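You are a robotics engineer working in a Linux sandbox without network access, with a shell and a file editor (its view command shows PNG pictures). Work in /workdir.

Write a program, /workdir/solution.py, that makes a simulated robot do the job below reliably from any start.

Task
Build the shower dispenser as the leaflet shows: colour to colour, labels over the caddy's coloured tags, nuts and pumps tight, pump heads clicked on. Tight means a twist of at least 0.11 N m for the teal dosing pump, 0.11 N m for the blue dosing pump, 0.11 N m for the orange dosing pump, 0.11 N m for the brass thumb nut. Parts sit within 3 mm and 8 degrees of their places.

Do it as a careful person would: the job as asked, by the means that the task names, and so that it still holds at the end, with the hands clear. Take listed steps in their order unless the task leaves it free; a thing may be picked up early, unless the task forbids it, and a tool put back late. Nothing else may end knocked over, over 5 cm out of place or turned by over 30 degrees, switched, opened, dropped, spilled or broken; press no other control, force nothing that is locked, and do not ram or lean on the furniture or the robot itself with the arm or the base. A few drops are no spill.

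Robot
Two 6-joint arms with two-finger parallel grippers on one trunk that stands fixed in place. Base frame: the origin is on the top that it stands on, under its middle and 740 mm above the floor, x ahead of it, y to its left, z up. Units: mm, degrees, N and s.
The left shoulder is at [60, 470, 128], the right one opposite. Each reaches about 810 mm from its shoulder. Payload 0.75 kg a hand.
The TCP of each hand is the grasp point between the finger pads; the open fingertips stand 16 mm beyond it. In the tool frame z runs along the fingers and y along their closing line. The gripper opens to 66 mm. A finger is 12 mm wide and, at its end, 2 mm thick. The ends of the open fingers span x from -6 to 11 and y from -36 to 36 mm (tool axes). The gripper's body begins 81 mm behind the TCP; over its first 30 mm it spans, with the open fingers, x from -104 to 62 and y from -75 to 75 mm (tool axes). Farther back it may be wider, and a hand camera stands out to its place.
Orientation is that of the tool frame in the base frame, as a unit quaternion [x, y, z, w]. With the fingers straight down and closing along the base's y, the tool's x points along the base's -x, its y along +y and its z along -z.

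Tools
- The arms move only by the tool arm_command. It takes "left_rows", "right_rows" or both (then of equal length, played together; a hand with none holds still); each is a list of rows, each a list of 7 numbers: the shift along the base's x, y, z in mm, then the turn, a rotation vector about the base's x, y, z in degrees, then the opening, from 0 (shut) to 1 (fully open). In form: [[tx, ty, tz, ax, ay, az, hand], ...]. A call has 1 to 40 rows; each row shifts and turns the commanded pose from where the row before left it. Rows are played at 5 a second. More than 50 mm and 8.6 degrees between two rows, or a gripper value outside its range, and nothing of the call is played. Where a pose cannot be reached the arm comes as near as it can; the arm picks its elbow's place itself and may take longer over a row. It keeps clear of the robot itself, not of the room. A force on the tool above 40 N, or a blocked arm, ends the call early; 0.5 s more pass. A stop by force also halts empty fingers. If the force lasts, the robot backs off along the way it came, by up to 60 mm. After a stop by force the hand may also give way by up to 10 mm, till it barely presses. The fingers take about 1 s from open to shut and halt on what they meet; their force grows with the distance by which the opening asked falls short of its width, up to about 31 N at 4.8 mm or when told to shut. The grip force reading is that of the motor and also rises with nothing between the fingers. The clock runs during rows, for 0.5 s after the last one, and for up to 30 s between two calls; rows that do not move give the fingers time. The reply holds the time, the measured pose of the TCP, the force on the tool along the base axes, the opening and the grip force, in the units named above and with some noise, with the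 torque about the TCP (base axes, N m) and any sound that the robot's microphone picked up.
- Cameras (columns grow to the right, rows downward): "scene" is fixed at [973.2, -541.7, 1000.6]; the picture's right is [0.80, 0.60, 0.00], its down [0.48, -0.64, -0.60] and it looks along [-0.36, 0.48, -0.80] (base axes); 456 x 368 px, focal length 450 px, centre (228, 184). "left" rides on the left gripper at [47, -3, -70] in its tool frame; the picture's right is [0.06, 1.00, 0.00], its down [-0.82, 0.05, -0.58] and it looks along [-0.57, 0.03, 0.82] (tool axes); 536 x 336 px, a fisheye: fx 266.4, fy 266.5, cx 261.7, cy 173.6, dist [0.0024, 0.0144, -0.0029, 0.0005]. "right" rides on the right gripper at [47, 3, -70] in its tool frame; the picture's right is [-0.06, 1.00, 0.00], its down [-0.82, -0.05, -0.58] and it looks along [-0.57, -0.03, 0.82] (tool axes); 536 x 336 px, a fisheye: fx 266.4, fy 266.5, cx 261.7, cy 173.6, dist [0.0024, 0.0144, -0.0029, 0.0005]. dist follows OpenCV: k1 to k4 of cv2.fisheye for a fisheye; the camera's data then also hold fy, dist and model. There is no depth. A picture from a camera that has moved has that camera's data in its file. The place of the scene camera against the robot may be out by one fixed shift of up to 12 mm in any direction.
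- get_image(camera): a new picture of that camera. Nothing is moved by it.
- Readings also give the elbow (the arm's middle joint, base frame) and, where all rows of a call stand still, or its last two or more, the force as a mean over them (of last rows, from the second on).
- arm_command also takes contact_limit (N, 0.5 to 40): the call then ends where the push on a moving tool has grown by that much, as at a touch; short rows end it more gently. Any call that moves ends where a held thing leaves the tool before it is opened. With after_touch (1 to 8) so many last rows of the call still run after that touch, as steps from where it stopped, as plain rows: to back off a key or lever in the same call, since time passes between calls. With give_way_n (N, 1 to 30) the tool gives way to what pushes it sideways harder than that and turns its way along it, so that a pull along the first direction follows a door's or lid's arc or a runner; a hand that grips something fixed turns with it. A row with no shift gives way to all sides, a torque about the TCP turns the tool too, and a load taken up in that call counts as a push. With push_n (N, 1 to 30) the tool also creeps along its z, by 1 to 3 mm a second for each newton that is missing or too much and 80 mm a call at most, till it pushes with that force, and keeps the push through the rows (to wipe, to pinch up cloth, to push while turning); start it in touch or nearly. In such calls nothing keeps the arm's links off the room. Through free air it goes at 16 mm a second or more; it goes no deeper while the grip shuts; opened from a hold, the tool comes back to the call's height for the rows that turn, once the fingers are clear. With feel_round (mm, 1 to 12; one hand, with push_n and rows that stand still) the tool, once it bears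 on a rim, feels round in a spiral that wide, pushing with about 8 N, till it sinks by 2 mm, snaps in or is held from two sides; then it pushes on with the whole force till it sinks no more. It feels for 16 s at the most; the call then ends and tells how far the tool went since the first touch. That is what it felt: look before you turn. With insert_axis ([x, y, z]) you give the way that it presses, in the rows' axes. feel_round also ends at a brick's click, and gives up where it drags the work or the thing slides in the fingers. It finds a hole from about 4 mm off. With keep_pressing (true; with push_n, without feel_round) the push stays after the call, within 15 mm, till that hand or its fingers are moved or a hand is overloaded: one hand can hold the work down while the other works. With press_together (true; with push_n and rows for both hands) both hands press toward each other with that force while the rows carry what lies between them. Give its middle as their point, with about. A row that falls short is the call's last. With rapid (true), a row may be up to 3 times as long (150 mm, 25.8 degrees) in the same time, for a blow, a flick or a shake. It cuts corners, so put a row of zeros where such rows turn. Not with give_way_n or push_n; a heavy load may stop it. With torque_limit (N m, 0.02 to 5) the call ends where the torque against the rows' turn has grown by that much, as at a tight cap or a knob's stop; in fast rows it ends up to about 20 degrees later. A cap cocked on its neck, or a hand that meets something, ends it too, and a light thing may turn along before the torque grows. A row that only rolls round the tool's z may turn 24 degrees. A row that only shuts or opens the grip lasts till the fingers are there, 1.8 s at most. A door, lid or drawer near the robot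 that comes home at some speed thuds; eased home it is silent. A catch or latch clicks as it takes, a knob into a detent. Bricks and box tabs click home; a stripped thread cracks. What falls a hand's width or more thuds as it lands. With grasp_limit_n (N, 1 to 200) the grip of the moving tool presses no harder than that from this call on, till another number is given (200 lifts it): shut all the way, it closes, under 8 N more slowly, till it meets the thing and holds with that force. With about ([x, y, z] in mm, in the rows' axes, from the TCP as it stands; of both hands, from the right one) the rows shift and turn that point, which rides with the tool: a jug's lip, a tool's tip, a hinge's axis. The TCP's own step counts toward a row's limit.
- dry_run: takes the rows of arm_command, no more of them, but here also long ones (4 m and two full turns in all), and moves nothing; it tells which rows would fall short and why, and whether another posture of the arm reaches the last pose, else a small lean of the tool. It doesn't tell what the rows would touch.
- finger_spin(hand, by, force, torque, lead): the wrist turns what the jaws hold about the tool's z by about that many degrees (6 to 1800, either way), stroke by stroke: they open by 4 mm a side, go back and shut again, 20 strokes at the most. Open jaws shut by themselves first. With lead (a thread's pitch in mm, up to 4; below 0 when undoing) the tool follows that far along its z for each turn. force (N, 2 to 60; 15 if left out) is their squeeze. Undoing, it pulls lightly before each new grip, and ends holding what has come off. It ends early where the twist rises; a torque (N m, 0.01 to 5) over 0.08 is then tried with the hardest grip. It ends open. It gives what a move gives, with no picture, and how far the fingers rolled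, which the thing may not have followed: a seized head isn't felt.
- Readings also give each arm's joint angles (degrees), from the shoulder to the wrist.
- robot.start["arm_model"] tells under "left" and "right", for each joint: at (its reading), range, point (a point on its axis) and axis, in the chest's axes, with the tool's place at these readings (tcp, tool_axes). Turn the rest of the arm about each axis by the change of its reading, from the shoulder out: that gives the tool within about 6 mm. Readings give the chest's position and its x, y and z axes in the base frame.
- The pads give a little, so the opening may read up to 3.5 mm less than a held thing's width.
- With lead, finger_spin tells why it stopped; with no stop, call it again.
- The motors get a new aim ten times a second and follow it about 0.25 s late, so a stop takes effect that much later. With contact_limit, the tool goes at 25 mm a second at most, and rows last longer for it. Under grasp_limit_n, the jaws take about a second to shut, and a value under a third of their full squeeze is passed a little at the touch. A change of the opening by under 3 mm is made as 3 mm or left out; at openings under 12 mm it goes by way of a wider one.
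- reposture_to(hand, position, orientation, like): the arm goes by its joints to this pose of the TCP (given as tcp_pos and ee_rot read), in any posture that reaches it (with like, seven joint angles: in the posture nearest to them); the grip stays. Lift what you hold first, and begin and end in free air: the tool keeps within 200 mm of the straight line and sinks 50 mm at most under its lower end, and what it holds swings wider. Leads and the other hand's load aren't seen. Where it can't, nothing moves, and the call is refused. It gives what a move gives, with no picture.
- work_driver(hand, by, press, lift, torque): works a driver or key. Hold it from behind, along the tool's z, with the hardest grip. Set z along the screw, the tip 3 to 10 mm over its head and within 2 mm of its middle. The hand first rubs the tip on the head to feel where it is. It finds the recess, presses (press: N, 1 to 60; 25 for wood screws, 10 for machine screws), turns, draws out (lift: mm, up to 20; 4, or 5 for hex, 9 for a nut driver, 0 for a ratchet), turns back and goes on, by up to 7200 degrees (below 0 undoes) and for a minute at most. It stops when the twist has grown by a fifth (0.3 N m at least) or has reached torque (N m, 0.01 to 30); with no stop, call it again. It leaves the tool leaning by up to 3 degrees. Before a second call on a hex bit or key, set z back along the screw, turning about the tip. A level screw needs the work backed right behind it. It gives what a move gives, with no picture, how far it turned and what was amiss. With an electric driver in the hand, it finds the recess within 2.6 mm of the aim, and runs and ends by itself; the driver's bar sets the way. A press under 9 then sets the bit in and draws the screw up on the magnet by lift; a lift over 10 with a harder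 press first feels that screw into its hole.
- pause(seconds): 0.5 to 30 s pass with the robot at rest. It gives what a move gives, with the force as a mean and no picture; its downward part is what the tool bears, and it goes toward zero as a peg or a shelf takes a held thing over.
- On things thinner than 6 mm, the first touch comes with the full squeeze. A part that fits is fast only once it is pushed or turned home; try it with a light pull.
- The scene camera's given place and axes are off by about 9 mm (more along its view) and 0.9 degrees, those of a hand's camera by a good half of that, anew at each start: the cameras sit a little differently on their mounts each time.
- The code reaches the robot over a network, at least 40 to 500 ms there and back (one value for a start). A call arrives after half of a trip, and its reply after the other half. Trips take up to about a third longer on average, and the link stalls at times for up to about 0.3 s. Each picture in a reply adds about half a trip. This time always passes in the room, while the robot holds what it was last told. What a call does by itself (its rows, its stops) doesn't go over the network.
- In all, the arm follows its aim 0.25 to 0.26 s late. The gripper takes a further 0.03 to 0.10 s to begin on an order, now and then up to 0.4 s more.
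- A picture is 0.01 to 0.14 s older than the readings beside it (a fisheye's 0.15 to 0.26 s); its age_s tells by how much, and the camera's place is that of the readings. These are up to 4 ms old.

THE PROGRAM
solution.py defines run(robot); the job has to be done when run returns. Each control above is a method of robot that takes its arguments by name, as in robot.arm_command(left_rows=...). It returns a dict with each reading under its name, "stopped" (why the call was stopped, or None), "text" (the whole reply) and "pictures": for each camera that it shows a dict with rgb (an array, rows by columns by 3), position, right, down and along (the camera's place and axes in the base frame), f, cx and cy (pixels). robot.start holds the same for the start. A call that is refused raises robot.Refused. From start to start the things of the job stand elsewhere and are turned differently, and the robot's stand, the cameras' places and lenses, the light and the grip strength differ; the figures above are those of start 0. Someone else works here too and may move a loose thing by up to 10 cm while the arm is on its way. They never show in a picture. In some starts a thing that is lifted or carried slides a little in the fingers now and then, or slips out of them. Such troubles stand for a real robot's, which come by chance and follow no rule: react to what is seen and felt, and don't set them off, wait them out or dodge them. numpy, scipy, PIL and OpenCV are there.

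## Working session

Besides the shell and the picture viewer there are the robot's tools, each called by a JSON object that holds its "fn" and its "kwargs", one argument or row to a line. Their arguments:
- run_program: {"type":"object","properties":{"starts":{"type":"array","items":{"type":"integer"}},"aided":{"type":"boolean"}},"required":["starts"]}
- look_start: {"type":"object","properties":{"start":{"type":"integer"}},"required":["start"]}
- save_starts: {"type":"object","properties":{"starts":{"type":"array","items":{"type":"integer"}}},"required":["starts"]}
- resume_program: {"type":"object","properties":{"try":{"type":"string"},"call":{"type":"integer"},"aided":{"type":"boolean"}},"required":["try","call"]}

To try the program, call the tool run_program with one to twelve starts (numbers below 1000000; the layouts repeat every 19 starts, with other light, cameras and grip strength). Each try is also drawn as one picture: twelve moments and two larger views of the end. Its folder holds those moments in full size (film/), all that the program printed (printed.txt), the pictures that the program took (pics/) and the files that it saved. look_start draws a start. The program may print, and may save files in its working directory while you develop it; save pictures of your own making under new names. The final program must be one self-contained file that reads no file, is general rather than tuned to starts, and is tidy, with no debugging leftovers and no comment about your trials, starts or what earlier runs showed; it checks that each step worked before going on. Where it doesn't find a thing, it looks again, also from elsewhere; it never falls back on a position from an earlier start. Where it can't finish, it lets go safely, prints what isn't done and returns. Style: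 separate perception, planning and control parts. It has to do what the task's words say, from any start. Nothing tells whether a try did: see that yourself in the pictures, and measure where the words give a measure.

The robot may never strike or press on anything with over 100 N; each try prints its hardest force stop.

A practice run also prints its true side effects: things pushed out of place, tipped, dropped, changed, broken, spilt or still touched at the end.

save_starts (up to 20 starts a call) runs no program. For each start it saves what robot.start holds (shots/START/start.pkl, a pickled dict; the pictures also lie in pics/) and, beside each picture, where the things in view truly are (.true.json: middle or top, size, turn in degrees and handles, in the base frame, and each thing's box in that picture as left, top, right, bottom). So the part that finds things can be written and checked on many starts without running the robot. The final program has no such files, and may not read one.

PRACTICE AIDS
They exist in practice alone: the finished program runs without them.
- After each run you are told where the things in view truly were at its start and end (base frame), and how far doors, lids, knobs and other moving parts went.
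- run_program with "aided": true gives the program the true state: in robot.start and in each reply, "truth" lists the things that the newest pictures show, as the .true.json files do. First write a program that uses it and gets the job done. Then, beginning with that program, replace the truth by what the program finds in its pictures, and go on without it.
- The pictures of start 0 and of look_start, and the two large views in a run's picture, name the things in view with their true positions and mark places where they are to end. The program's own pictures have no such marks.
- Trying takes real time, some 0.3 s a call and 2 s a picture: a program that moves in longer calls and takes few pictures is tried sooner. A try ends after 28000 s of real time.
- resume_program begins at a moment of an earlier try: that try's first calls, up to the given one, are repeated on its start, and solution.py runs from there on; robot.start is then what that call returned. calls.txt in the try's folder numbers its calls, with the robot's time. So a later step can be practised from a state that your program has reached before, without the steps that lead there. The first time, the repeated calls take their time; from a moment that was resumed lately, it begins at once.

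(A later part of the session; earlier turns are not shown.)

```bash
cd /workdir/dev; cat things.py room.py camera.py
```

```text
from shapes import *
# The caddy's frame has x along its length and the tags towards -y; labels and nozzles also face their part's -y.

COLOURS = ("teal", "blue", "orange")
SOCKETS, STUDS = (-66.7, 0.0, 66.7), (-118.9, 118.9)
SOCKET_WIDTH, SOCKET_FLOOR, SOCKET_TOP = 55.2, 8.0, 27.3
BAR_SEAT, BAR_TOP, STUD_TOP, NECK_TOP = 110.0, 116.0, 128.0, 130.0
TUBE_LENGTH, STEM_TOP, TRAY_FLOOR = 86.2, 38.4, 4.0
TAG, LABEL = np.array([0, -SOCKET_WIDTH / 2, 17.5]), np.array([0, -24, 55.0])


def caddy_shape(_):
    s, wall = Shape(5), 3.0
    s.prism(rectangle(265.8, 78.6), 0, SOCKET_FLOOR, "grey", foot=False)
    for x in SOCKETS:
        for sign in (-1, 1):
            out = sign * (SOCKET_WIDTH - wall) / 2
            s.prism(rectangle(SOCKET_WIDTH, wall, 0, (x, out)), SOCKET_FLOOR, SOCKET_TOP, None)
            s.prism(rectangle(wall, SOCKET_WIDTH, 0, (x + out, 0)), SOCKET_FLOOR, SOCKET_TOP, None)
        for size, sign in ((SOCKET_WIDTH, 1), (SOCKET_WIDTH - 2 * wall, -1)):
            corners = rectangle(size, size, 0, (x, 0))
            for a, b in zip(corners, np.roll(corners, -1, 0)):
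                face = sign * unit(np.cross(np.r_[b - a, 0], Z))
                s.edge(np.r_[a, SOCKET_TOP], np.r_[b, SOCKET_TOP], Z, face, "dark")
                s.edge(np.r_[a, SOCKET_FLOOR], np.r_[b, SOCKET_FLOOR], face, -Z, "dark")
    for x in STUDS:
        s.lathe([(5.55, SOCKET_FLOOR), (5.55, BAR_SEAT)], "metal", (x, 0), foot=False)
        s.lathe([(2.3, BAR_SEAT), (2.3, STUD_TOP)], "metal", (x, 0), foot=False)
    return s.done()


def bottle_shape(paint):
    s = Shape(4)
    s.loft([(rectangle(44.2, 44.2, 6.7), 0), (rectangle(48, 48, 8.6), 1.9), (rectangle(48, 48, 8.6), 96),
            (rectangle(42.4, 42.4, 8.6), 100)], paint, corner=8.6)
    s.lathe([(12, 100), (12, 122)], paint, foot=False)
    s.ring(at_height(circle(8.5), 122), Z, "dark")
    return s.done()


def bar_shape(paint):
    s = Shape(5)
    s.prism(rectangle(263.5, 44), 0, 6, None)
    s.ring(at_height(rectangle(263.5, 44), 6), Z, paint)
    for x in SOCKETS:
        s.ring(at_height(circle(13.8, (x, 0), 24), 6), Z, paint, hole=True)
    for x in STUDS:
        s.ring(at_height(circle(4, (x, 0), 12), 6), Z, paint, hole=True)
    return s.done()


def nut_shape(paint):
    s = Shape(2.5)
    s.lathe([(11.4, 0), (12.8, 1.4), (12.8, 14.5), (11.3, 16)], paint)
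    return s.done()


def pump_shape(paint):
    s = Shape(3)
    s.lathe([(16.2, 0), (16.2, 17.2), (14.8, 18.6)], paint)
    s.lathe([(5.9, 18.6), (5.9, 29.7)], "white", foot=False)
    s.lathe([(3.4, 29.7), (3.4, STEM_TOP)], "white", foot=False)
    s.lathe([(2.15, -20.9), (6.4, -16.6), (6.4, 0)], "white", foot=False, top=False)
    s.lathe([(2.15, -TUBE_LENGTH), (2.15, -20.9)], "white", top=False)
    return s.done()


def head_shape(paint):
    s = Shape(2.5)
    s.lathe([(11.5, 0), (11.5, 16.3), (9.8, 18)], paint)
    s.prism(rectangle(7.3, 22.7, 0, (0, -20.35)), 11.2, 15.7, paint)
    return s.done()


def tray_shape(depth, rack):
    s, width, rim = Shape(10), 237.0, 4.0
    s.prism(rectangle(width, depth, 10), 0, 12.7, "grey", solid=False)
    s.prism(rectangle(width, depth), 0, TRAY_FLOOR, None)
    for sign in (-1, 1):
        s.prism(rectangle(width, rim, 0, (0, sign * (depth - rim) / 2)), 0, 13, None)
        s.prism(rectangle(rim, depth, 0, (sign * (width - rim) / 2, 0)), 0, 13, None)
        if rack:
            s.prism(rectangle(rim, 40, 0, (sign * 98, 95)), 0, 93, None)
    if rack:
        s.prism(rectangle(200, 40, 0, (0, 95)), 93, 97, "grey")
    return s.done()


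def leaflet_shape(_):
    s, width, foot, top = Shape(12), 427.0, np.array([-93.0, 0.0]), np.array([57.0, 266.0])
    board = np.array([(-width / 2, *foot), (width / 2, *foot), (width / 2, *top), (-width / 2, *top)])
    face = unit(np.cross(board[1] - board[0], board[2] - board[1]))
    for a, b, paint in zip(board, np.roll(board, -1, 0), ("grey", "grey", "white", "grey")):
        s.edge(a, b, face, unit(np.cross(b - a, face)), paint, drawn=True)
    for k in range(14):
        (y, z), back = foot + (top - foot) * k / 14, 100.0
        s.prism(rectangle(width, back - y, 0, (0, (back + y) / 2)), z, z + top[1] / 14, None)
    s.solids = s.solids[::3]
    return s.done()


PAD_MIDDLE = 2.0
FINGER = np.array([
    # z, then from and to along x, then from and to along y, counted from the pad's face
    (15.4, -1.5, 8.6, 0, 1.6), (-25.6, -15.5, 16.7, 3, 20), (-45, -24, 29, 4, 33), (-81, -36, 29, 8, 50)])


@functools.lru_cache(None)
def finger_shape(opening):
    """The fingers in the tool's frame, with the edges that the hand's own camera sees against the room."""
    s = Shape(3)
    for sign in (-1, 1):
        sections = [(rectangle(x1 - x0, y1 - y0, 0, ((x0 + x1) / 2, sign * (opening + y0 + y1) / 2)), z)
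                    for z, x0, x1, y0, y1 in FINGER[::-1]]
        for pair in zip(sections, sections[1:]):
            s.loft(pair, None)
        for a, b, out in (((9, 2.3, 13.8), (16.3, 19.3, -24), 1), ((7.1, 0, 15.4), (0, 0, 15.4), -1),
                          ((-2.1, 0.15, 13.4), (-17.3, 3.74, -35.6), -1)):
            a, b = ((np.array(p) + Y * opening / 2) * (1, sign, 1) for p in (a, b))
            s.edge(a, b, -Z, out * sign * Y, "dark", drawn=True)
    return s.done()


# ======================================================================================
# The things of the job
# ======================================================================================


# A way to lie: the turn from upright, the height of the heart, the period of the outline's heading, and how likely it is.
Rest = collections.namedtuple("Rest", "turn height period odds")
# A place to take a thing: its height and width, the headings of the tool, the lowest place for the fingertips, a cost.
Grip = collections.namedtuple("Grip", "height width headings lowest cost")


class Kind:
    """What the things of one sort share. The heart is the middle of the main body and bulk its radius; period is the
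    turn about z after which a part serves equally well, 0 for a round one."""

    def __init__(self, build, heart, bulk, period, rests, grips=()):
        self.build, self.heart, self.bulk, self.period = build, heart * Z, bulk, period
        self.rests, self.grips = [Rest(*rest) for rest in rests], [Grip(*grip) for grip in grips]


UPRIGHT, LYING, ALL_ROUND = np.eye(3), ry(-90), range(0, 360, 15)
CADDY = Kind(caddy_shape, 20, 40, 180, [(UPRIGHT, 20, 180, 1)], [(22, SOCKET_WIDTH, (0, 180), 11, 0)])
LEAFLET = Kind(leaflet_shape, 130, 90, 360, [(UPRIGHT, 130, 360, 1)])
PARTS_TRAY = Kind(lambda _: tray_shape(266, True), 12, 90, 360, [(UPRIGHT, 12, 360, 1)])
BOTTLE_TRAY = Kind(lambda _: tray_shape(278, False), 12, 90, 180, [(UPRIGHT, 12, 180, 1)])
BOTTLE = Kind(bottle_shape, 55, 26, 360, [(UPRIGHT, 55, 90, 1), (LYING, 24, 360, 0.9)],
              [(115, 24, ALL_ROUND, 102.5, 0), (84, 48, range(0, 360, 90), 60, 6)])
BAR = Kind(bar_shape, 3, 22, 180, [(UPRIGHT, 15, 180, 1), (UPRIGHT, 3, 180, 0.9)],
           [(3, 44, (0, 180), -5, 0), (5, 44, (0, 180), 1.2, 25)])
NUT = Kind(nut_shape, 8, 12, 0, [(UPRIGHT, 8, 0, 1), (LYING, 12.8, 180, 0.8)], [(10, 25.6, ALL_ROUND, 2.5, 0)])
PUMP = Kind(pump_shape, 9, 15, 0,
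            [(ry(-88), 16.5, 360, 1)] + [(ry(tilt - 90), z, 360, 0.9) for tilt, z in ((14, 26), (20, 18), (-10, 17))],
            [(9.5, 32.4, ALL_ROUND, -3, 0), (-13.5, 12.8, ALL_ROUND, -99, 12), (32, 9, ALL_ROUND, -99, 25),
             (-40, 4.3, ALL_ROUND, -99, 25), (-72, 4.3, ALL_ROUND, -99, 32)])
HEAD = Kind(head_shape, 9, 11, 360,
            [(UPRIGHT, 9, 360, 1), (rx(180), 9, 360, 0.8)] + [(LYING @ rz(roll), 11.5, 360, 0.8) for roll in (-14, 194)],
            [(11.5, 23, [side + off for side in (90, 270) for off in range(-30, 31, 15)], 3, 0)])
PART_KINDS = (BOTTLE, BAR, NUT, PUMP, HEAD)


class Thing:
    """A thing, where it was last seen (T) and, once it is fitted, where it sits in the caddy's frame (seat)."""

    def __init__(self, name, kind, paint=None):
        self.name, self.kind, self.paint, self.shape = name, kind, paint, kind.build(paint)
        self.T = self.seat = None
        self.proof, self.seen, self.label_read = 0.0, [], False

    def heart(self):
        return apply(self.T, self.kind.heart)


class World:
    def __init__(self):
        self.caddy, self.leaflet = Thing("caddy", CADDY), Thing("leaflet", LEAFLET)
        self.trays = [Thing("parts tray", PARTS_TRAY), Thing("bottle tray", BOTTLE_TRAY)]
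        self.bottles = [Thing(f"{c} bottle", BOTTLE, c) for c in COLOURS]
        self.bar = Thing("locking bar", BAR, "metal")
        self.nuts = [Thing(f"{which} nut", NUT, "brass") for which in ("first", "second")]
        self.pumps = [Thing(f"{c} pump", PUMP, c) for c in COLOURS]
        self.heads = [Thing(f"{c} pump head", HEAD, c) for c in COLOURS]
        self.parts = self.bottles + [self.bar] + self.pumps + self.heads + self.nuts
        self.socket = {}

    def things(self, *without):
        every = [self.caddy, self.leaflet] + self.trays + self.parts
        return [t for t in every if t.T is not None and t not in without]

    def placed(self, *without):
        return [(t.shape, t.T) for t in self.things(*without)]

    def fitted(self):
        return [t for t in self.parts if t.seat is not None]

    def assembly(self):
        """The shape of the caddy with all that is fitted to it."""
        whole = Shape(5)
        whole.add(self.caddy.shape, np.zeros(3))
        for part in self.fitted():
            whole.add(part.shape, part.seat)
        return whole.done()

    def put_caddy(self, T):
        self.caddy.T = T
        for part in self.fitted():
            part.T = T @ pose(p=part.seat)

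    def floor(self, point):
        return TRAY_FLOOR * any(np.all(np.abs(apply(inv(t.T), point)[:2]) < t.shape.boxes[0, 3:5])
                                for t in self.trays if t.T is not None)

    def resting(self, kind, rest, point, heading):
        """The pose of a thing that lies in this way with its heart over the point."""
        floor = self.floor((point[0], point[1], 0)) if kind in PART_KINDS else 0.0
        return pose(rz(heading) @ rest.turn, (point[0], point[1], floor + rest.height)) @ pose(p=-kind.heart)

    def taken(self, point, margin):
        """Whether a point lies in the main body of a part that has been found."""
        return any(np.all(np.abs(apply(inv(t.T), point) - t.shape.boxes[0, :3]) < t.shape.boxes[0, 3:6] + margin)
                   for t in self.parts if t.T is not None)
from things import *
# ======================================================================================
# Clearance
# ======================================================================================

BODY = np.array(
    [(x, y, -103, 22) for x in (-23, 23) for y in (-53, -27, 0, 27, 53)]
    + [(x, y, -84, 3) for x in (-42, 0, 42) for y in (-72, -36, 36, 72)]
    + [(47, 0, -76, 18), (42, 0, -105, 22), (0, 0, -145, 45), (0, 0, -200, 48), (-55, 0, -103, 22)]
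    + [(-82, y, z, 22) for y in (-6, 6) for z in (-103, -120)] + [(-100, y, -85, 4) for y in (-21, 21)], float)


@functools.lru_cache(None)
def finger_spheres(opening):
    """Small spheres (centre and radius, tool frame) over the surface of the fingers."""
    spheres = []
    for z in (15.5, 10, 4, -4, -14, -26, -40, -55, -70):
        x0, x1, y0, y1 = (np.interp(-z, -FINGER[:, 0], FINGER[:, k]) for k in (1, 2, 3, 4))
        radius = np.interp(z, (-70, 0, 16), (4, 1, 0.5))
        spheres += [(x, sign * (opening / 2 + y), z, radius) for sign in (-1, 1) for x in np.linspace(x0 - 1, x1 + 1, 3)
                    for y in (y0 + radius, y1)]
    return np.array(spheres)


@functools.lru_cache(None)
def shape_spheres(shape):
    _, first = np.unique(np.round(shape.points / 9), axis=0, return_index=True)
    return np.c_[shape.points[first], np.ones(len(first))]


def moved(T, spheres):
    return np.c_[apply(T, spheres[:, :3]), spheres[:, 3]]


class Room:
    """The table and some placed shapes, to keep clear of."""

    FAR = 25.0

    def __init__(self, placed, table=0.0):
        boxes = np.vstack([shape.boxes for shape, _ in placed])
        self.axes = np.vstack([np.tile(T[:3, :3], (len(shape.boxes), 1, 1)) for shape, T in placed])
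        self.centres = np.vstack([apply(T, shape.boxes[:, :3]) for shape, T in placed])
        self.half, self.corner, self.table = boxes[:, 3:6], boxes[:, 6:], table

    def distances(self, points, near=slice(None)):
        """Distance of each point (columns) from each box (rows)."""
        out = np.abs((points - self.centres[near, None]) @ self.axes[near]) - self.half[near, None]
        corner = self.corner[near]
        a, b = out[..., 0] + corner, out[..., 1] + corner
        flat = np.hypot(np.maximum(a, 0), np.maximum(b, 0)) + np.minimum(np.maximum(a, b), 0) - corner
        return np.hypot(np.maximum(flat, 0), np.maximum(out[..., 2], 0)) + np.minimum(np.maximum(flat, out[..., 2]), 0)

    def gap(self, spheres):
        points, radii = spheres[:, :3], spheres[:, 3]
        middle = points.mean(0)
        near = self.distances(middle[None])[:, 0] < (np.linalg.norm(points - middle, axis=1) + radii).max() + self.FAR
        least = min(self.FAR, (points[:, 2] - radii).min() - self.table)
        return min(least, (self.distances(points, near) - radii).min()) if near.any() else least

    def hand_gap(self, T, opening):
        return min(self.gap(moved(T, finger_spheres(round(opening)))), self.gap(moved(T, BODY)) - 3)

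    def arm_gap(self, side, q, T, opening):
        """Clearance of the hand and the forearm, from the room and from each other."""
        elbow, wrist = chain(side, q)[2][2:4]
        forearm = np.c_[np.linspace(wrist, elbow, 7), np.full(7, 42.0)]
        block = np.linalg.norm(forearm[1:, :3] - apply(T, (-82, 0, -120)), axis=1).min() - 60
        return min(self.hand_gap(T, opening), self.gap(forearm), block)
from room import *
# ======================================================================================
# Perception: pictures, and fitting shapes to their edges
# ======================================================================================

HUES = {"teal": unit((-0.93, -0.21)), "blue": unit((-0.6, 0.47)), "orange": unit((0.25, -1.0)), "brass": unit((0.25, -1.0))}
OPPONENTS = {"teal": (-1, 0.8, 0.2), "blue": (-0.8, -0.2, 1), "orange": (0.6, 0.4, -1)}


def paintness(paint, rgb):
    """A measure, nearly free of exposure, that is higher on this paint than on what usually surrounds it."""
    red, green, blue = (np.log(rgb[..., k] + 12) for k in range(3))
    if paint in HUES:
        (u, v), a, b = HUES[paint].tolist(), red - green, blue - green
        return np.maximum(a * u + b * v - np.abs(a * v - b * u), 0)
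    if paint == "white":
        return np.minimum(np.minimum(red, green), blue)
    if paint in ("dark", "metal"):
        return -np.maximum(np.maximum(red, green), blue)
    return 1.5 * (blue - red)


def sample(image, pixels):
    """Bilinear samples of an image at an array of pixels (rows x columns x 2)."""
    pixels = np.asarray(pixels, np.float32)
    return cv2.remap(image, pixels[..., 0], pixels[..., 1], cv2.INTER_LINEAR, borderMode=cv2.BORDER_REPLICATE)


class View:
    """One picture, its lens, and the place of its camera."""

    def __init__(self, picture):
        self.rgb = np.asarray(picture["rgb"], np.float32)
        self.height, self.width = self.rgb.shape[:2]
        self.focal = np.array([picture["f"], picture.get("fy", picture["f"])], float)
        self.centre = np.array([picture["cx"], picture["cy"]], float) - 0.5
        self.dist = np.asarray(picture["dist"], float) if picture.get("model") == "fisheye" else None
        axes = np.array([picture["right"], picture["down"], picture["along"]], float).T
        self.given = self.camera = pose(Rotation.from_matrix(axes).as_matrix(), picture["position"])
        self.doubt = (0.4, 0.15)
        self.usable = np.ones((self.height, self.width), bool)

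    def bend(self, angle):
        k, a = self.dist.tolist(), angle ** 2
        return angle * (1 + a * (k[0] + a * (k[1] + a * (k[2] + a * k[3]))))

    def project(self, points):
        """Pixels of points given in the camera's frame."""
        flat, depth = points[..., :2], points[..., 2:]
        if self.dist is None:
            scaled = flat / np.maximum(depth, 1e-3)
        else:
            off = np.sqrt(flat[..., :1] ** 2 + flat[..., 1:] ** 2 + 1e-12)
            scaled = flat * (self.bend(np.arctan2(off, depth)) / off)
        return scaled * self.focal.astype(points.dtype) + self.centre.astype(points.dtype)

    def pixels_of(self, points):
        return self.project(apply(inv(self.camera), points))

    def blank(self, bodies):
        """Leaves out the lens's dark corners, and convex bodies given by their corners in the camera's frame."""
        mask = cv2.circle(np.zeros((self.height, self.width), np.uint8), tuple(self.centre.astype(int)), 298, 1, -1)
        for corners in bodies:
            points = np.linspace(corners, np.roll(corners, len(corners) // 2, 0), 5).reshape(-1, 3)
            cv2.fillConvexPoly(mask, cv2.convexHull(np.round(self.project(points)).astype(np.int32)), 0)
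        self.usable = cv2.erode(mask, np.ones((7, 7), np.uint8)) > 0

    def unblanked(self):
        view = copy.copy(self)
        view.usable = np.ones_like(self.usable)
        return view

    def sees(self, pixels):
        u, v = np.round(pixels[..., 0]).astype(int), np.round(pixels[..., 1]).astype(int)
        inside = (u >= 2) & (v >= 2) & (u < self.width - 2) & (v < self.height - 2)
        return inside & self.usable[v.clip(0, self.height - 1), u.clip(0, self.width - 1)]

    @functools.lru_cache(30)
    def painted(self, paint):
        return paintness(paint, cv2.GaussianBlur(self.rgb, (0, 0), 0.7)).astype(np.float32)

    @functools.lru_cache(40)
    def slopes(self, paint, blur):
        """Per pixel, the direction in which the paint fades (shorter where faint), and whether the pixel counts."""
        level = cv2.GaussianBlur(self.painted(paint), (0, 0), blur)
        across, down = cv2.Sobel(level, cv2.CV_32F, 1, 0, scale=-0.125), cv2.Sobel(level, cv2.CV_32F, 0, 1, scale=-0.125)
        counts = np.pad(self.usable[2:-2, 2:-2], 2).astype(np.float32)
        scale = counts / np.sqrt(across ** 2 + down ** 2 + (0.05 / blur) ** 2)
        return cv2.merge([across * scale, down * scale, counts])


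def visible_edges(view, shape, T, others=(), in_picture=True):
    """Index, pixel and outward pixel normal of the edge samples that show with the shape at T (camera frame).
    The others are (shape, pose) pairs, also in the camera's frame, that may stand in the way."""
    eye = inv(T)[:3, 3]
    to_eye = eye - shape.points
    first, second = (shape.first * to_eye).sum(1) > 0, (shape.second * to_eye).sum(1) > 0
    index = np.flatnonzero(np.where(shape.drawn, first, first != second))
    if in_picture:
        index = index[view.sees(view.project(apply(T, shape.points[index])))]
    index = index[~shape.hides(eye, shape.points[index])]
    for other, place in others:
        back = inv(place)
        index = index[~other.hides(back[:3, 3], apply(back @ T, shape.points[index]))]
    points = shape.points[index]
    pixels = view.project(apply(T, points))
    along = view.project(apply(T, points + 0.1 * shape.tangents[index])) - pixels
    normals = np.c_[along[:, 1], -along[:, 0]] / np.maximum(np.linalg.norm(along, axis=1, keepdims=True), 1e-9)
    out = shape.second[index] + shape.first[index] * ~shape.drawn[index, None]
    outward = view.project(apply(T, points + 0.1 * out)) - pixels
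    return index, pixels, normals * np.where((outward * normals).sum(1) < 0, -1, 1)[:, None]


def match_shifts(view, shape, T, shifts, step, others=(), most=90):
    """For the shape at T moved by each shift (camera frame): the summed agreement of its outline with the picture,
    and the number of samples that count."""
    index, _, normals = visible_edges(view, shape, T, others, in_picture=False)
    chosen = np.linspace(0, len(index) - 1, min(most, len(index))).astype(int)
    wanted = 0.5 * step * view.focal[0] / length(apply(T, shape.middle))
    blur = min((1.0, 1.5, 2.2, 3.3, 5.0, 7.5), key=lambda b: abs(math.log(b / wanted)))
    total, count = np.zeros(len(shifts)), np.zeros(len(shifts))
    for paint in set(shape.paints[index[chosen]]):
        part = chosen[shape.paints[index[chosen]] == paint]
        points = apply(T, shape.points[index[part]]).astype(np.float32) + shifts.astype(np.float32)[:, None]
        found = sample(view.slopes(paint, blur), view.project(points))
        agreement = found[..., 0] * normals[part, 0] + found[..., 1] * normals[part, 1]
        across = found[..., 0] * normals[part, 1] - found[..., 1] * normals[part, 0]
        total += (agreement ** 2 - across ** 2 if paint == "metal" else agreement * np.abs(agreement)).sum(1)
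        count += found[..., 2].sum(1)
    return total / max(len(chosen), 1), count / max(len(chosen), 1)


def edge_offsets(view, pixels, normals, paints, spread):
    """How far along each normal the picture shows the edge (pixels), and how far that is to be believed (0 to 1)."""
    steps = grid(math.ceil(2.5 * spread + 3), 0.5)
    line = pixels[:, None] + steps[:, None] * normals[:, None]
    sideways = normals[:, None, ::-1] * (1, -1)
    colour = sum(sample(view.rgb, line + k * sideways) for k in (-1, 0, 1)) / 3
    light = (colour / 255) ** 1.4
    rise = np.linalg.norm(light[:, 4:-2] - light[:, 2:-4], axis=2)
    clear = np.linalg.norm(np.log((colour[:, 6:] + 25) / (colour[:, :-6] + 25)), axis=2)
    for paint in set(paints) - {"metal"}:
        part = paints == paint
        level = paintness(paint, colour[part])
        clear[part] = np.minimum(clear[part], 2 * (level[:, :-6] - level[:, 6:]))
        if paint in HUES:
            level = colour[part] @ OPPONENTS[paint] if paint in OPPONENTS else level
            rise[part] = np.maximum(level[:, 2:-4] - level[:, 4:-2], 0)
    before, here, after = rise[:, :-2], rise[:, 1:-1], rise[:, 2:]
    peak = (here > before) & (here >= after)
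    places = steps[4:-4] + 0.25 * np.clip((before - after) / np.minimum(before - 2 * here + after, -1e-9), -2, 2)
    odds = peak * np.clip((clear[:, 1:-1] - 0.04) / 0.25, 0, 1.5) * np.exp(-0.5 * (places / spread) ** 2)
    odds *= np.sqrt(here / np.maximum(cv2.dilate(here, np.ones((1, 9))), 1e-9))
    rows, best = np.arange(len(odds)), odds.argmax(1)
    return places[rows, best], odds[rows, best] / (odds.sum(1) + 0.1)


class Sighting:
    """What one picture tells of a shape's pose in the camera's frame: a quadratic in a twist of the pose T."""

    def __init__(self, view, T, information, pull, quality, count):
        self.view, self.T, self.information, self.pull = view, T, information, pull
        self.quality, self.count = quality, count

    def equations(self, shift, turn):
        """Rows A and values b with A @ twist = b at unit noise, where the camera's place is doubtful by so much."""
        eye = inv(self.T)[:3, 3]
        swing = np.vstack([np.radians(np.cross(eye, np.eye(3))).T, np.eye(3)]) * turn
        doubt = np.diag([shift ** 2] * 3 + [0] * 3) + swing @ swing.T
        soften = np.linalg.inv(np.eye(6) + self.information @ doubt)
        values, vectors = np.linalg.eigh(soften @ self.information)
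        root = np.sqrt(np.maximum(values, 1e-9))
        return root[:, None] * vectors.T, vectors.T @ soften @ self.pull / root


def sight(view, shape, guess, sigma, spread=4.0, others=(), start=None):
    """Fits a shape to the edges of one picture. The pose (camera frame) is believed to lie within sigma, a twist in
    the shape's own frame, of the guess; the search begins at start, up to spread pixels off."""
    T = guess if start is None else start
    prior, swell = np.pad(precision(sigma), (0, 1)), 0.0
    prior[6, 6] = 1 / 0.3 ** 2
    for width in np.r_[np.geomspace(spread, 0.9, 3 + int(3 * math.log(spread))), 0.8, 0.8]:
        index, pixels, normals = visible_edges(view, shape, T, others)
        if len(index) < 8:
            return None
        offsets, belief = edge_offsets(view, pixels + swell * normals, normals, shape.paints[index], width)
        points = shape.points[index]
        moved = [view.project(apply(T @ twist(0.01 * e), points)) for e in np.eye(6)]
        A = np.array([((m - pixels) * normals).sum(1) / 0.01 for m in moved] + [np.ones(len(index))]).T
        weights = belief / (0.4 * width) ** 2 / max(1.0, belief.sum() / 30)
        H, g = A.T @ (A * weights[:, None]), A.T @ (weights * offsets)
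        x = np.linalg.solve(H + prior, g - prior @ np.r_[untwist(inv(guess) @ T), swell])
        last, last_swell, T, swell = T, swell, T @ twist(x[:6]), swell + x[6]
    share = H[:6, 6] / (H[6, 6] + prior[6, 6])
    quality = np.mean(np.minimum(belief / 0.7, 1) * (np.abs(offsets - A @ x) < 0.9))
    seen = Sighting(view, last, H[:6, :6] - np.outer(share, H[6, :6]),
                    g[:6] - share * (g[6] - prior[6, 6] * last_swell), quality, len(index))
    seen.fitted = T
    return seen
```

```bash
cd /workdir/dev; cat calib.py eyes.py
```

```text
from camera import *
# ======================================================================================
# Perception: where hands, cameras and things truly are
# ======================================================================================


class ArmModel:
    """Turns joint readings into true poses. Its errors are the joints' offsets, their flex under weight, a twist of
    the shoulder, the lengths of the two long links, and a twist of the camera on its mount."""

    SIGMA = np.r_[1.5, 1.5, 2, 3, 3, 5,  1e-3, 0.03, 0.15, 0.3, 0.3, 0.4,  4, 4, 2, 0.2, 0.2, 1e-3,  1, 1,
                  4, 4, 7, 0.4, 0.4, 0.4]

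    def __init__(self, side, mount):
        self.side, self.given_mount = side, mount
        self.errors = np.zeros(len(self.SIGMA))

    def tool(self, q, errors=None, weight=None):
        e = self.errors if errors is None else errors
        weight = weight_torques(self.side, q) if weight is None else weight
        T, _, points = chain(self.side, q + e[:6] + e[6:12] * weight)
        T = shifted(T, e[18] * unit(points[2] - points[1]) + e[19] * unit(points[3] - points[2]) - points[0])
        return shifted(twist(e[12:18]) @ T, points[0])

    def mount(self, errors=None):
        return self.given_mount @ twist((self.errors if errors is None else errors)[20:])

    def camera(self, view, errors=None):
        return self.tool(view.joints, errors, view.weight) @ self.mount(errors)

    def rough_joints(self, T):
        """Joint readings for a tool pose, or a stack of them, leaving out the smaller errors."""
        shoulder = pose(p=SHOULDER[self.side])
        return ik(self.side, shoulder @ inv(shoulder @ twist(self.errors[12:18])) @ T) - self.errors[:6]

    def joints_for(self, T):
        """Joint readings at which the tool truly has the pose T; None if it is out of reach."""
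        q = self.rough_joints(T)
        for _ in range(2 if within_limits(q) else 0):
            q += np.linalg.solve(jacobian(self.side, q), step_between(self.tool(q), T))
        return q if within_limits(q) else None


class SceneModel:
    """The fixed camera; its errors are a twist of its given place."""

    SIGMA = np.array([10, 10, 15, 0.8, 0.8, 0.8])

    def __init__(self):
        self.errors = np.zeros(6)

    def camera(self, view, errors=None):
        return view.given @ twist(self.errors if errors is None else errors)


def small_twists(poses):
    turns = poses[:, [2, 0, 1], [1, 2, 0]] - poses[:, [1, 2, 0], [2, 0, 1]]
    return np.c_[poses[:, :3, 3], np.degrees(turns / 2)]


def calibrate(models, groups):
    """Sets the models' errors so that all sightings agree, and returns the things' poses. A group is (guess, sigma,
    sightings) of one thing that stood still; without a guess, the sightings are of the fingers."""
    sizes = [len(m.errors) for m in models] + [6] * len(groups)
    spans = [slice(end - size, end) for size, end in zip(sizes, np.cumsum(sizes))]
    sigma = np.concatenate([m.SIGMA for m in models] + [s for _, s, _ in groups])
    x = np.concatenate([m.errors for m in models] + [np.zeros(6 * len(groups))])
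    links = [(s, guess, spans[models.index(s.view.model)], span, s.equations(0.25, 0.08))
             for (guess, _, seen), span in zip(groups, spans[len(models):]) for s in seen]
    for tolerance in (1000, 100, 30, 10, 5, 4, 4):
        H, g, eyes = np.diag(1 / sigma ** 2), x / sigma ** 2, {}
        for s, guess, own, thing, (A, b) in links:
            model, key = s.view.model, (id(s.view), guess is None)
            if key not in eyes:
                nudged = x[own] + 0.01 * np.eye(len(x[own]) + 1, len(x[own]), -1)
                eyes[key] = np.array([inv(model.mount(e) if guess is None else model.camera(s.view, e)) for e in nudged])
            seen = eyes[key] if guess is None else eyes[key] @ guess @ twist(x[thing])
            r = A @ untwist(inv(s.T) @ seen[0]) - b
            J = np.zeros((6, len(x)))
            J[:, own] = A @ small_twists(inv(seen[0]) @ seen[1:]).T / 0.01
            J[:, thing] = 0 if guess is None else A
            s.misfit = length(r)
            weight = 1 / (1 + r @ r / tolerance ** 2)
            H, g = H + weight * J.T @ J, g + weight * J.T @ r
        x -= np.linalg.solve(H, g)
    for model, span in zip(models, spans):
        model.errors = x[span]
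    return [None if guess is None else guess @ twist(x[span]) for (guess, _, _), span in zip(groups, spans[len(models):])]


def fuse(guess, sigma, sightings):
    """The pose of a thing, believed to lie within sigma of the guess, from sightings by cameras of known place."""
    T, prior = guess, precision(sigma)
    equations = [s.equations(*s.view.doubt) for s in sightings]
    for tolerance in (100, 10, 4, 4):
        H, g = prior.copy(), prior @ untwist(inv(guess) @ T)
        for s, (A, b) in zip(sightings, equations):
            r = A @ untwist(inv(s.view.camera @ s.T) @ T) - b
            s.misfit = length(r)
            weight = 1 / (1 + r @ r / tolerance ** 2)
            H, g = H + weight * A.T @ A, g + weight * A.T @ r
        T = T @ twist(-np.linalg.solve(H, g))
    return T
from calib import *
# ======================================================================================
# Perception: finding things
# ======================================================================================

CELL = 4.0
TABLE = np.stack(np.meshgrid(np.arange(200, 800, CELL), np.arange(-720, 720, CELL), indexing="ij"), -1)


def in_the_way(view, others, point, radius):
    """Those of the placed shapes that may hide something within radius of the point, in the camera's frame."""
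    back = inv(view.camera)
    ray, near = apply(back, point), []
    for shape, T in others:
        middle = apply(back @ T, shape.middle)
        if length(middle - ray * np.clip(middle @ ray / (ray @ ray), 0, 1)) < shape.radius + radius:
            near.append((shape, back @ T))
    return near


def in_plain_sight(view, points, others):
    seen = view.sees(view.pixels_of(points))
    local = apply(inv(view.camera), points)
    for shape, T in in_the_way(view, others, points.mean(0), np.ptp(points, axis=0).max()):
        seen &= ~shape.hides(inv(T)[:3, 3], apply(inv(T), local))
    return seen


def best_views(views, point, radius, others, count):
    """The views that show most of what lies round a point, and show it largest."""
    points = point + radius * np.array([(0, 0, 0), X, -X, Y, -Y, 0.5 * Z])
    worth = [in_plain_sight(v, points, others).mean() ** 2 * v.focal[0] / (length(v.camera[:3, 3] - point) + 150)
             for v in views]
    return [views[k] for k in np.argsort(worth)[::-1][:count] if worth[k] > 0]


def search(views, shape, poses, shifts, step, others):
    """The best of the poses, each moved by each shift, with its agreement with the pictures (up to 1)."""
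    total, count = np.zeros((2, len(poses), len(shifts)))
    for view in views:
        back = inv(view.camera)
        hiding = in_the_way(view, others, apply(poses[0], shape.middle), shape.radius)
        for k, T in enumerate(poses):
            t, c = match_shifts(view, shape, back @ T, shifts @ back[:3, :3].T, step, hiding)
            total[k] += t
            count[k] += c
    scores = total / (count + 0.25)
    k, j = np.unravel_index(scores.argmax(), scores.shape)
    return shifted(poses[k], shifts[j]), scores[k, j]


def level_shifts(reach, step):
    return np.array([(a, b, 0) for a in grid(reach, step) for b in grid(reach, step)])


def turn_step(shape, step):
    return math.degrees(1.5 * step / shape.radius)


def turned(T, yaw, pivot):
    """A pose turned about the upright through a point of its own."""
    return pose(rz(yaw) @ T[:3, :3], apply(T, pivot)) @ pose(p=-pivot)


def narrow(views, shape, T, reach, turn, others):
    """Searches round a pose on the level, in ever finer steps."""
    step = max(reach / 6, 1.5)
    while True:
        poses = [turned(T, yaw, shape.middle) for yaw in grid(turn, turn_step(shape, step))]
        T, score = search(views, shape, poses, level_shifts(reach, step), step, others)
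        if step <= 2.5:
            return T, score
        reach, turn, step = 1.2 * step, min(turn, turn_step(shape, step)), step / 2.5


def sightings(views, shape, T, sigma, slack, others, good=0.45):
    """Fits the shape, which is within slack of the pose T, to each picture that shows enough of it."""
    found = []
    for view in views:
        middle = apply(T, shape.middle)
        spread = np.clip(slack * view.focal[0] / length(view.camera[:3, 3] - middle), 1.5, 7)
        seen = sight(view, shape, inv(view.camera) @ T, sigma, spread, in_the_way(view, others, middle, shape.radius))
        if seen and seen.quality > good and seen.count >= 20:
            found.append(seen)
    return found


def rest_sigma(kind, T):
    """How far a resting thing's pose may be from a guess, as a twist in its own frame."""
    if not upright(T) or kind is BAR:
        return np.r_[np.abs(T[:3, :3].T) @ (5, 5, 2), (3, 1, 3) if kind is BAR else (6, 6, 1)]
    return np.array([5, 5, 0.7, 0.3, 0.3, 6 if kind.period else 0.1])


def open_table(view, others, height):
    """Where over the table, at that height, none of the placed shapes stands in the camera's way."""
    mask, eye = np.ones(TABLE.shape[:2], np.uint8), view.camera[:3, 3]
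    for corners in (apply(T, outline) for shape, T in others for outline in shape.outlines):
        if corners[:, 2].max() > height + 10:
            rays = np.c_[corners[:, :2], corners[:, 2].clip(height, eye[2] - 20)] - eye
            shadow = eye[:2] + rays[:, :2] * (height - eye[2]) / rays[:, 2:]
            cells = np.round((shadow - TABLE[0, 0]) / CELL).astype(np.int32)
            cv2.fillConvexPoly(mask, cv2.convexHull(cells[:, ::-1].copy()), 0)
    return mask


def spots(views, thing, others):
    """Places on the table that stand out in a part's colour, the most striking first."""
    points = np.dstack([TABLE, np.full(TABLE.shape[:2], thing.kind.rests[0].height + 2.0)]).astype(np.float32)
    size, total, count = thing.kind.bulk / 6, 0.0, 0.0
    for view in views:
        local = apply(inv(view.camera), points).astype(np.float32)
        pixels = view.project(local)
        seen = view.sees(pixels).astype(np.float32)
        level = seen * sample(cv2.GaussianBlur(view.painted(thing.paint), (0, 0), 1), pixels)
        near, wide = (cv2.GaussianBlur(level, (0, 0), s) / (cv2.GaussianBlur(seen, (0, 0), s) + 0.01)
                      for s in (size, 4 * size))
        weight = seen * np.minimum(view.focal[0] / np.linalg.norm(local, axis=2), 1) ** 2
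        weight *= open_table(view, others, points[0, 0, 2])
        total, count = total + weight * np.sqrt(np.maximum(near - wide, 0)), count + weight
    score = cv2.GaussianBlur((total / (count + 0.1)).astype(np.float32), (0, 0), 1)
    peaks = np.argwhere((score == cv2.dilate(score, np.ones((9, 9)))) & (score > 0.15))
    return [points[i, j].astype(float) for i, j in sorted(peaks, key=lambda p: -score[tuple(p)])]


def face_picture(view, T, middle, width, height, others):
    """An upright patch that faces the -y of the pose T, as a view shows it: its colours, where it is in plain sight,
    and the view's pixels to the millimetre across it."""
    points = apply(T, np.stack(np.meshgrid(grid(width / 2, 1.5), [0], grid(height / 2, 1.5)), -1)[0] + middle)
    ray = view.camera[:3, 3] - apply(T, middle)
    facing = -unit(ray) @ T[:3, 1]
    seen = np.zeros(points.shape[:2], bool)
    if facing > 0.15:
        seen = in_plain_sight(view, points.reshape(-1, 3), others).reshape(seen.shape)
    return sample(view.rgb, view.pixels_of(points)), seen, facing * view.focal[0] / length(ray)


def print_evidence(colours, seen, resolution):
    """How strongly a face's picture shows print (above 0) or a plain surface (below 0)."""
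    mask = cv2.erode(seen.astype(np.uint8), np.ones((5, 5), np.uint8)).astype(np.float32)
    if mask.mean() < 0.4:
        return 0.0
    fine, coarse = (cv2.GaussianBlur(np.log(colours + 12) * mask[..., None], (0, 0), s)
                    / (cv2.GaussianBlur(mask, (0, 0), s)[..., None] + 1e-6) for s in (1, 4))
    detail = np.percentile(np.abs(fine - coarse)[mask > 0].max(1), 70)
    return float(np.clip(3 * math.log(detail / 0.055 + 1e-6), -2, 2)) * min(1.0, resolution / 0.3)


class Eyes:
    """Takes pictures, keeps the models of arms and cameras true, and tells the world where things are."""

    def __init__(self, robot, world, arms):
        self.robot, self.world, self.arms = robot, world, arms
        self.scene = SceneModel()
        self.groups = []

    def view(self, picture, arm=None):
        view = View(picture)
        view.model = arm.model if arm else self.scene
        if arm:
            view.joints = (arm.q + joints_near(arm.side, view.given @ inv(arm.model.given_mount), arm.q)) / 2
            view.weight, view.opening = weight_torques(arm.side, view.joints), arm.width
        else:
            view.doubt = (2.0, 0.1)
        self.place(view)
        return view

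    def take(self, arm=None):
        time.sleep(0.2)
        name = arm.side if arm else "scene"
        return self.view(self.robot.get_image(camera=name)["pictures"][name], arm)

    def place(self, view):
        """Sets a view's camera by its model, and blanks out the hand's own fingers."""
        view.camera = view.model.camera(view)
        if view.model is not self.scene:
            view.fingers = finger_shape(round(view.opening, 1))
            view.blank(apply(inv(view.model.mount()), np.array(view.fingers.outlines)))

    def recalibrate(self, views):
        poses = calibrate([arm.model for arm in self.arms] + [self.scene], self.groups)
        self.groups = [(T, sigma, seen) for T, (_, sigma, seen) in zip(poses, self.groups)]
        for view in views:
            self.place(view)
        return poses

    def learn_fingers(self, views):
        """Finds where each hand's camera sits against its fingers."""
        shifts = np.array(list(itertools.product(grid(12, 2), grid(12, 2), grid(15, 3))))
        for arm in self.arms:
            found, guess = [], inv(arm.model.mount())
            for view in (v.unblanked() for v in views if v.model is arm.model and len(found) < 4):
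                scores = match_shifts(view, view.fingers, guess, shifts @ guess[:3, :3].T, 2)[0]
                start = guess @ pose(p=shifts[scores.argmax()])
                seen = sight(view, view.fingers, guess, (8, 8, 12, 0.5, 0.5, 0.8), 5, start=start)
                found += [seen] if seen and seen.quality > 0.7 else []
            self.groups.append((None, np.ones(6), found))
        self.recalibrate(views)

    def learn_arms(self, views):
        """Calibrates arms and cameras on pictures of the caddy, which stands on the table."""
        caddy, found = self.world.caddy, {}
        self.groups.append(None)
        for reach, view in itertools.product((45, 8), views):
            if best_views([view], caddy.heart(), 60, [], 1):
                T, _ = narrow([view], caddy.shape, caddy.T, reach, reach / 4.5, [])
                seen = sightings([view], caddy.shape, T, (8, 8, 12, 4, 4, 4), 8 if reach > 10 else 3, [], 0.55)
                if seen and seen[0].count > 80:
                    found[id(view)] = seen[0]
                    self.groups[-1] = (caddy.T, np.array([30, 30, 0.1, 0.02, 0.02, 5]), list(found.values()))
                    caddy.T = levelled(self.recalibrate(views)[-1])
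        if not found:
            self.groups.pop()
        return {arm.side: sum(s.view.model is arm.model and s.misfit < 6 for s in found.values()) for arm in self.arms}

    def learn_from_parts(self, views):
        """Carries the calibration on over the table, with the things that were found there."""
        found = [t for t in self.world.things(self.world.caddy, self.world.leaflet) if t.seen]
        self.groups += [(t.T, rest_sigma(t.kind, t.T) * (3, 3, 1, 1, 1, 1) if upright(t.T) else rest_sigma(t.kind, t.T), t.seen)
                        for t in found]
        for thing, T in zip([self.world.caddy] + found, self.recalibrate(views)[-len(found) - 1:]):
            thing.T = T

    def fit(self, thing, T, views, slack=3.0):
        """Fits a loose thing near the pose T: its pose, the sightings, and how well the pictures bear it out."""
        others, sigma = self.world.placed(thing), rest_sigma(thing.kind, T)
        views = best_views(views, apply(T, thing.kind.heart), thing.kind.bulk, others, 5)
        guess, seen = T, []
        for width in (slack, 1.0):
            seen = sightings(views, thing.shape, T, sigma, width, others)
            T = fuse(guess, sigma, seen)
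        proof = search(views[:3], thing.shape, [T], np.zeros((1, 3)), 1.5, others)[1] if seen else 0.0
        return T, seen, proof

    def leads(self, thing, views, seeds, reach):
        """The best fit of a loose thing round each promising seed, in any way that it can lie."""
        kind, others = thing.kind, self.world.placed(thing)
        step, rough, fits = min(reach / 2.6, 0.25 * kind.bulk + 2.5, 14), [], []
        for seed in seeds:
            near = best_views(views, np.r_[seed[:2], kind.rests[0].height], max(reach / 2, kind.bulk), others, 3)
            for rest in kind.rests if near else ():
                headings = np.linspace(0, rest.period, 1 + int(rest.period / turn_step(thing.shape, step)), endpoint=False)
                poses = [self.world.resting(kind, rest, seed, heading) for heading in headings]
                T, score = search(near, thing.shape, poses, level_shifts(reach, step), step, others)
                rough.append((score * rest.odds, T, near, rest))
        rough.sort(key=lambda lead: -lead[0])
        for _, T, near, rest in (lead for lead in rough[:7] if lead[0] > 0.5 * rough[0][0]):
            T, _ = narrow(near, thing.shape, T, 1.2 * step, turn_step(thing.shape, step), others)
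            T, seen, proof = self.fit(thing, T, views)
            fits.append((proof * rest.odds, T, seen))
        return fits

    def find(self, things, views, seeds=None, reach=None):
        """Searches the pictures for loose things, round the seeds or wherever their colours show, and gives each
        place to the thing that fits it best. Things that are not found are left without a pose."""
        fits = []
        for thing in things:
            thing.T, thing.proof = None, 0.0
        for thing in things:
            starts = seeds
            if seeds is None:
                starts = spots(views, thing, self.world.placed())
                starts = [p for p in starts if not self.world.taken(p, 0.4 * thing.kind.bulk)][:7]
            fits += [(*fit, thing) for fit in self.leads(thing, views, starts, reach or 0.9 * thing.kind.bulk)]
        for proof, T, seen, thing in sorted(fits, key=lambda fit: -fit[0]):
            heart = apply(T, thing.kind.heart)
            if thing.T is None and proof > 0.2 and not (thing.kind in PART_KINDS and self.world.taken(heart, 0.4 * thing.kind.bulk)):
                thing.T, thing.seen, thing.proof = T, seen, proof

    def read_tags(self, views):
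        """Turns the caddy's frame so that the tags are on its -y, and notes each colour's socket, if they show."""
        world, options = self.world, []
        for T in (world.caddy.T, world.caddy.T @ pose(rz(180))):
            levels = []
            for x in SOCKETS:
                faces = [face_picture(view, T, TAG + x * X, 34, 8, world.placed(world.caddy)) for view in views]
                colours = np.concatenate([colours[seen] for colours, seen, _ in faces])
                weights = np.concatenate([np.full(seen.sum(), resolution ** 2) for _, seen, resolution in faces])
                levels.append({c: paintness(c, colours) @ weights / (weights.sum() + 5) for c in COLOURS})
            options += [([level[c] for level, c in zip(levels, order)], T, order) for order in itertools.permutations(COLOURS)]
        options.sort(key=lambda option: -sum(option[0]))
        levels, T, order = options[0]
        if min(levels) > 0.12 and sum(levels) - sum(options[1][0]) > 0.3:
            world.caddy.T, world.socket = T, dict(zip(order, SOCKETS))

    def read_label(self, bottle, views):
        """Turns a bottle's frame so that its label is on its -y. Returns the poses of the faces that are in doubt."""
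        faces, others = [bottle.T @ pose(rz(90 * k)) for k in range(4)], self.world.placed(bottle)
        evidence = np.array([sum(print_evidence(*face_picture(view, T, LABEL, 26, 72, others)) for view in views)
                             for T in faces])
        order = np.argsort(-evidence)
        bottle.T = faces[order[0]]
        doubtful = [faces[k] for k in order if evidence[k] > evidence[order[0]] - 1.6]
        return doubtful if len(doubtful) > 1 else []

    def refit(self, thing, shape, guess, sigma, views, reach, turn):
        """The pose of a shape that has moved by no more than reach and turn from a guess, and its proof."""
        others = self.world.placed(thing, *(self.world.fitted() if thing is self.world.caddy else ()))
        T, _ = narrow(views, shape, guess, reach, turn, others)
        guess = guess if reach < 10 else T
        for slack in (2.5, 1.0):
            seen = sightings(views, shape, T, sigma, slack, others)
            T = fuse(guess, sigma, seen)
        self.proof = search(views, shape, [T], np.zeros((1, 3)), 1.5, others)[1] if seen else 0.0  #D
        return T, search(views, shape, [T], np.zeros((1, 3)), 1.5, others)[1] if seen else 0.0

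    def check(self, thing, views, least=0.25):
        """Whether a loose thing is still where it was thought to be; its pose is set to what these views show."""
        turn = math.degrees(8 / thing.shape.radius) if thing.kind.period or not upright(thing.T) else 0
        T, proof = self.refit(thing, thing.shape, thing.T, rest_sigma(thing.kind, thing.T), views, 8, turn)
        if proof > least:
            thing.T = T
        return proof > least

    def check_fitted(self, part, views):
        """Whether a part is still upright near its place on the caddy; its pose is set to what these views show."""
        T, proof = self.refit(part, part.shape, part.T, (3, 3, 1.5, 0.3, 0.3, 4 if part.kind.period else 0.1), views, 8, 0)
        if proof > 0.25:
            part.T = pose(rz(azimuth(T[:, 0])), T[:3, 3])
        return proof > 0.25

    def check_caddy(self, views, reaches=(8,)):
        """Follows the caddy, with all that is fitted to it, in case it has been shifted; tells whether it shows."""
        world, whole = self.world, self.world.assembly()
        fits = [self.refit(world.caddy, whole, levelled(world.caddy.T), (6, 6, 1.2, 0.2, 0.2, 3), views, reach, reach / 3)
                for reach in reaches]
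        T, proof = max(fits, key=lambda fit: fit[1])
        self.proof = proof  #D
        if proof > 0.22:
            world.put_caddy(T)
        return proof > 0.22

    def anchor(self, views):
        """Sets each view's camera by the caddy in its picture, so that parts can be measured against the caddy."""
        world, whole = self.world, self.world.assembly()
        for view in views:
            for seen in sightings([view], whole, world.caddy.T, (2, 2, 2, 0.4, 0.4, 0.4), 2.5,
                                  world.placed(world.caddy, *world.fitted())):
                view.camera = world.caddy.T @ inv(seen.fitted)

    def measure(self, part, views):
        """The pose of a part that was put on the caddy about as part.T, but may be higher, lower or askew; None if
        it is not there."""
        others, fits = self.world.placed(part), []
        shifts = np.array(list(itertools.product(grid(4.5, 1.5), grid(4.5, 1.5), np.arange(-7.5, 22, 1.5))))
        leans = [ry(4), ry(-4)] if part.kind is BAR else [rot(11 * rz(heading) @ X) for heading in range(0, 360, 45)]
        for turns, odds in (([rz(yaw) for yaw in ((0, -12, 12) if part.kind is HEAD else (0,))], 1.0), (leans, 0.85)):
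            T = guess = search(views, part.shape, [part.T @ pose(R) for R in turns], shifts, 1.5, others)[0]
            sigma = (3, 3, 3, 4, 4, 8 if part.kind.period else 0.1)
            for slack in (2.5, 1.0):
                seen = sightings(views, part.shape, T, sigma, slack, others)
                T = fuse(guess, sigma, seen)
            fits += [(odds * search(views, part.shape, [T], np.zeros((1, 3)), 1.5, others)[1], T)] if seen else []
        proof, T = max(fits + [(0.22, None)], key=lambda fit: fit[0])
        self.proof = proof  #D
        return T

    def check_load(self, arm, view):
        """Whether the hand's camera sees its load; arm.grip is set to how the load lies in the fingers."""
        part, tool, bare = arm.load, inv(arm.model.mount()), view.unblanked()
        fingers, pads = [(view.fingers, tool)], pose(p=(PAD_MIDDLE, 0, 5))
        sigma = spread_about(inv(arm.grip) @ pads, (4, 0.5, 4, 1, 6, 1.5))
        for reach, swing in ((4.5, 6), (15, 36)):
            shifts = np.array([(a, 0, b) for a in grid(reach, 1.5) for b in grid(reach, 1.5)]) @ tool[:3, :3].T
            poses = [tool @ pads @ pose(ry(a)) @ inv(pads) @ arm.grip for a in grid(swing, turn_step(part.shape, 2))]
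            matches = [match_shifts(bare, part.shape, T, shifts, 1.5, fingers) for T in poses]
            scores = np.array([total / (count + 0.1) for total, count in matches])
            k, j = np.unravel_index(scores.argmax(), scores.shape)
            seen = sight(bare, part.shape, tool @ arm.grip, sigma, 5, fingers, shifted(poses[k], shifts[j]))
            self.proof = scores.max(), seen and seen.quality
            if seen and seen.quality > 0.55 and scores.max() > 0.25:
                arm.grip = inv(tool) @ seen.fitted
                part.T = arm.tool() @ arm.grip
                return True
        return False
```

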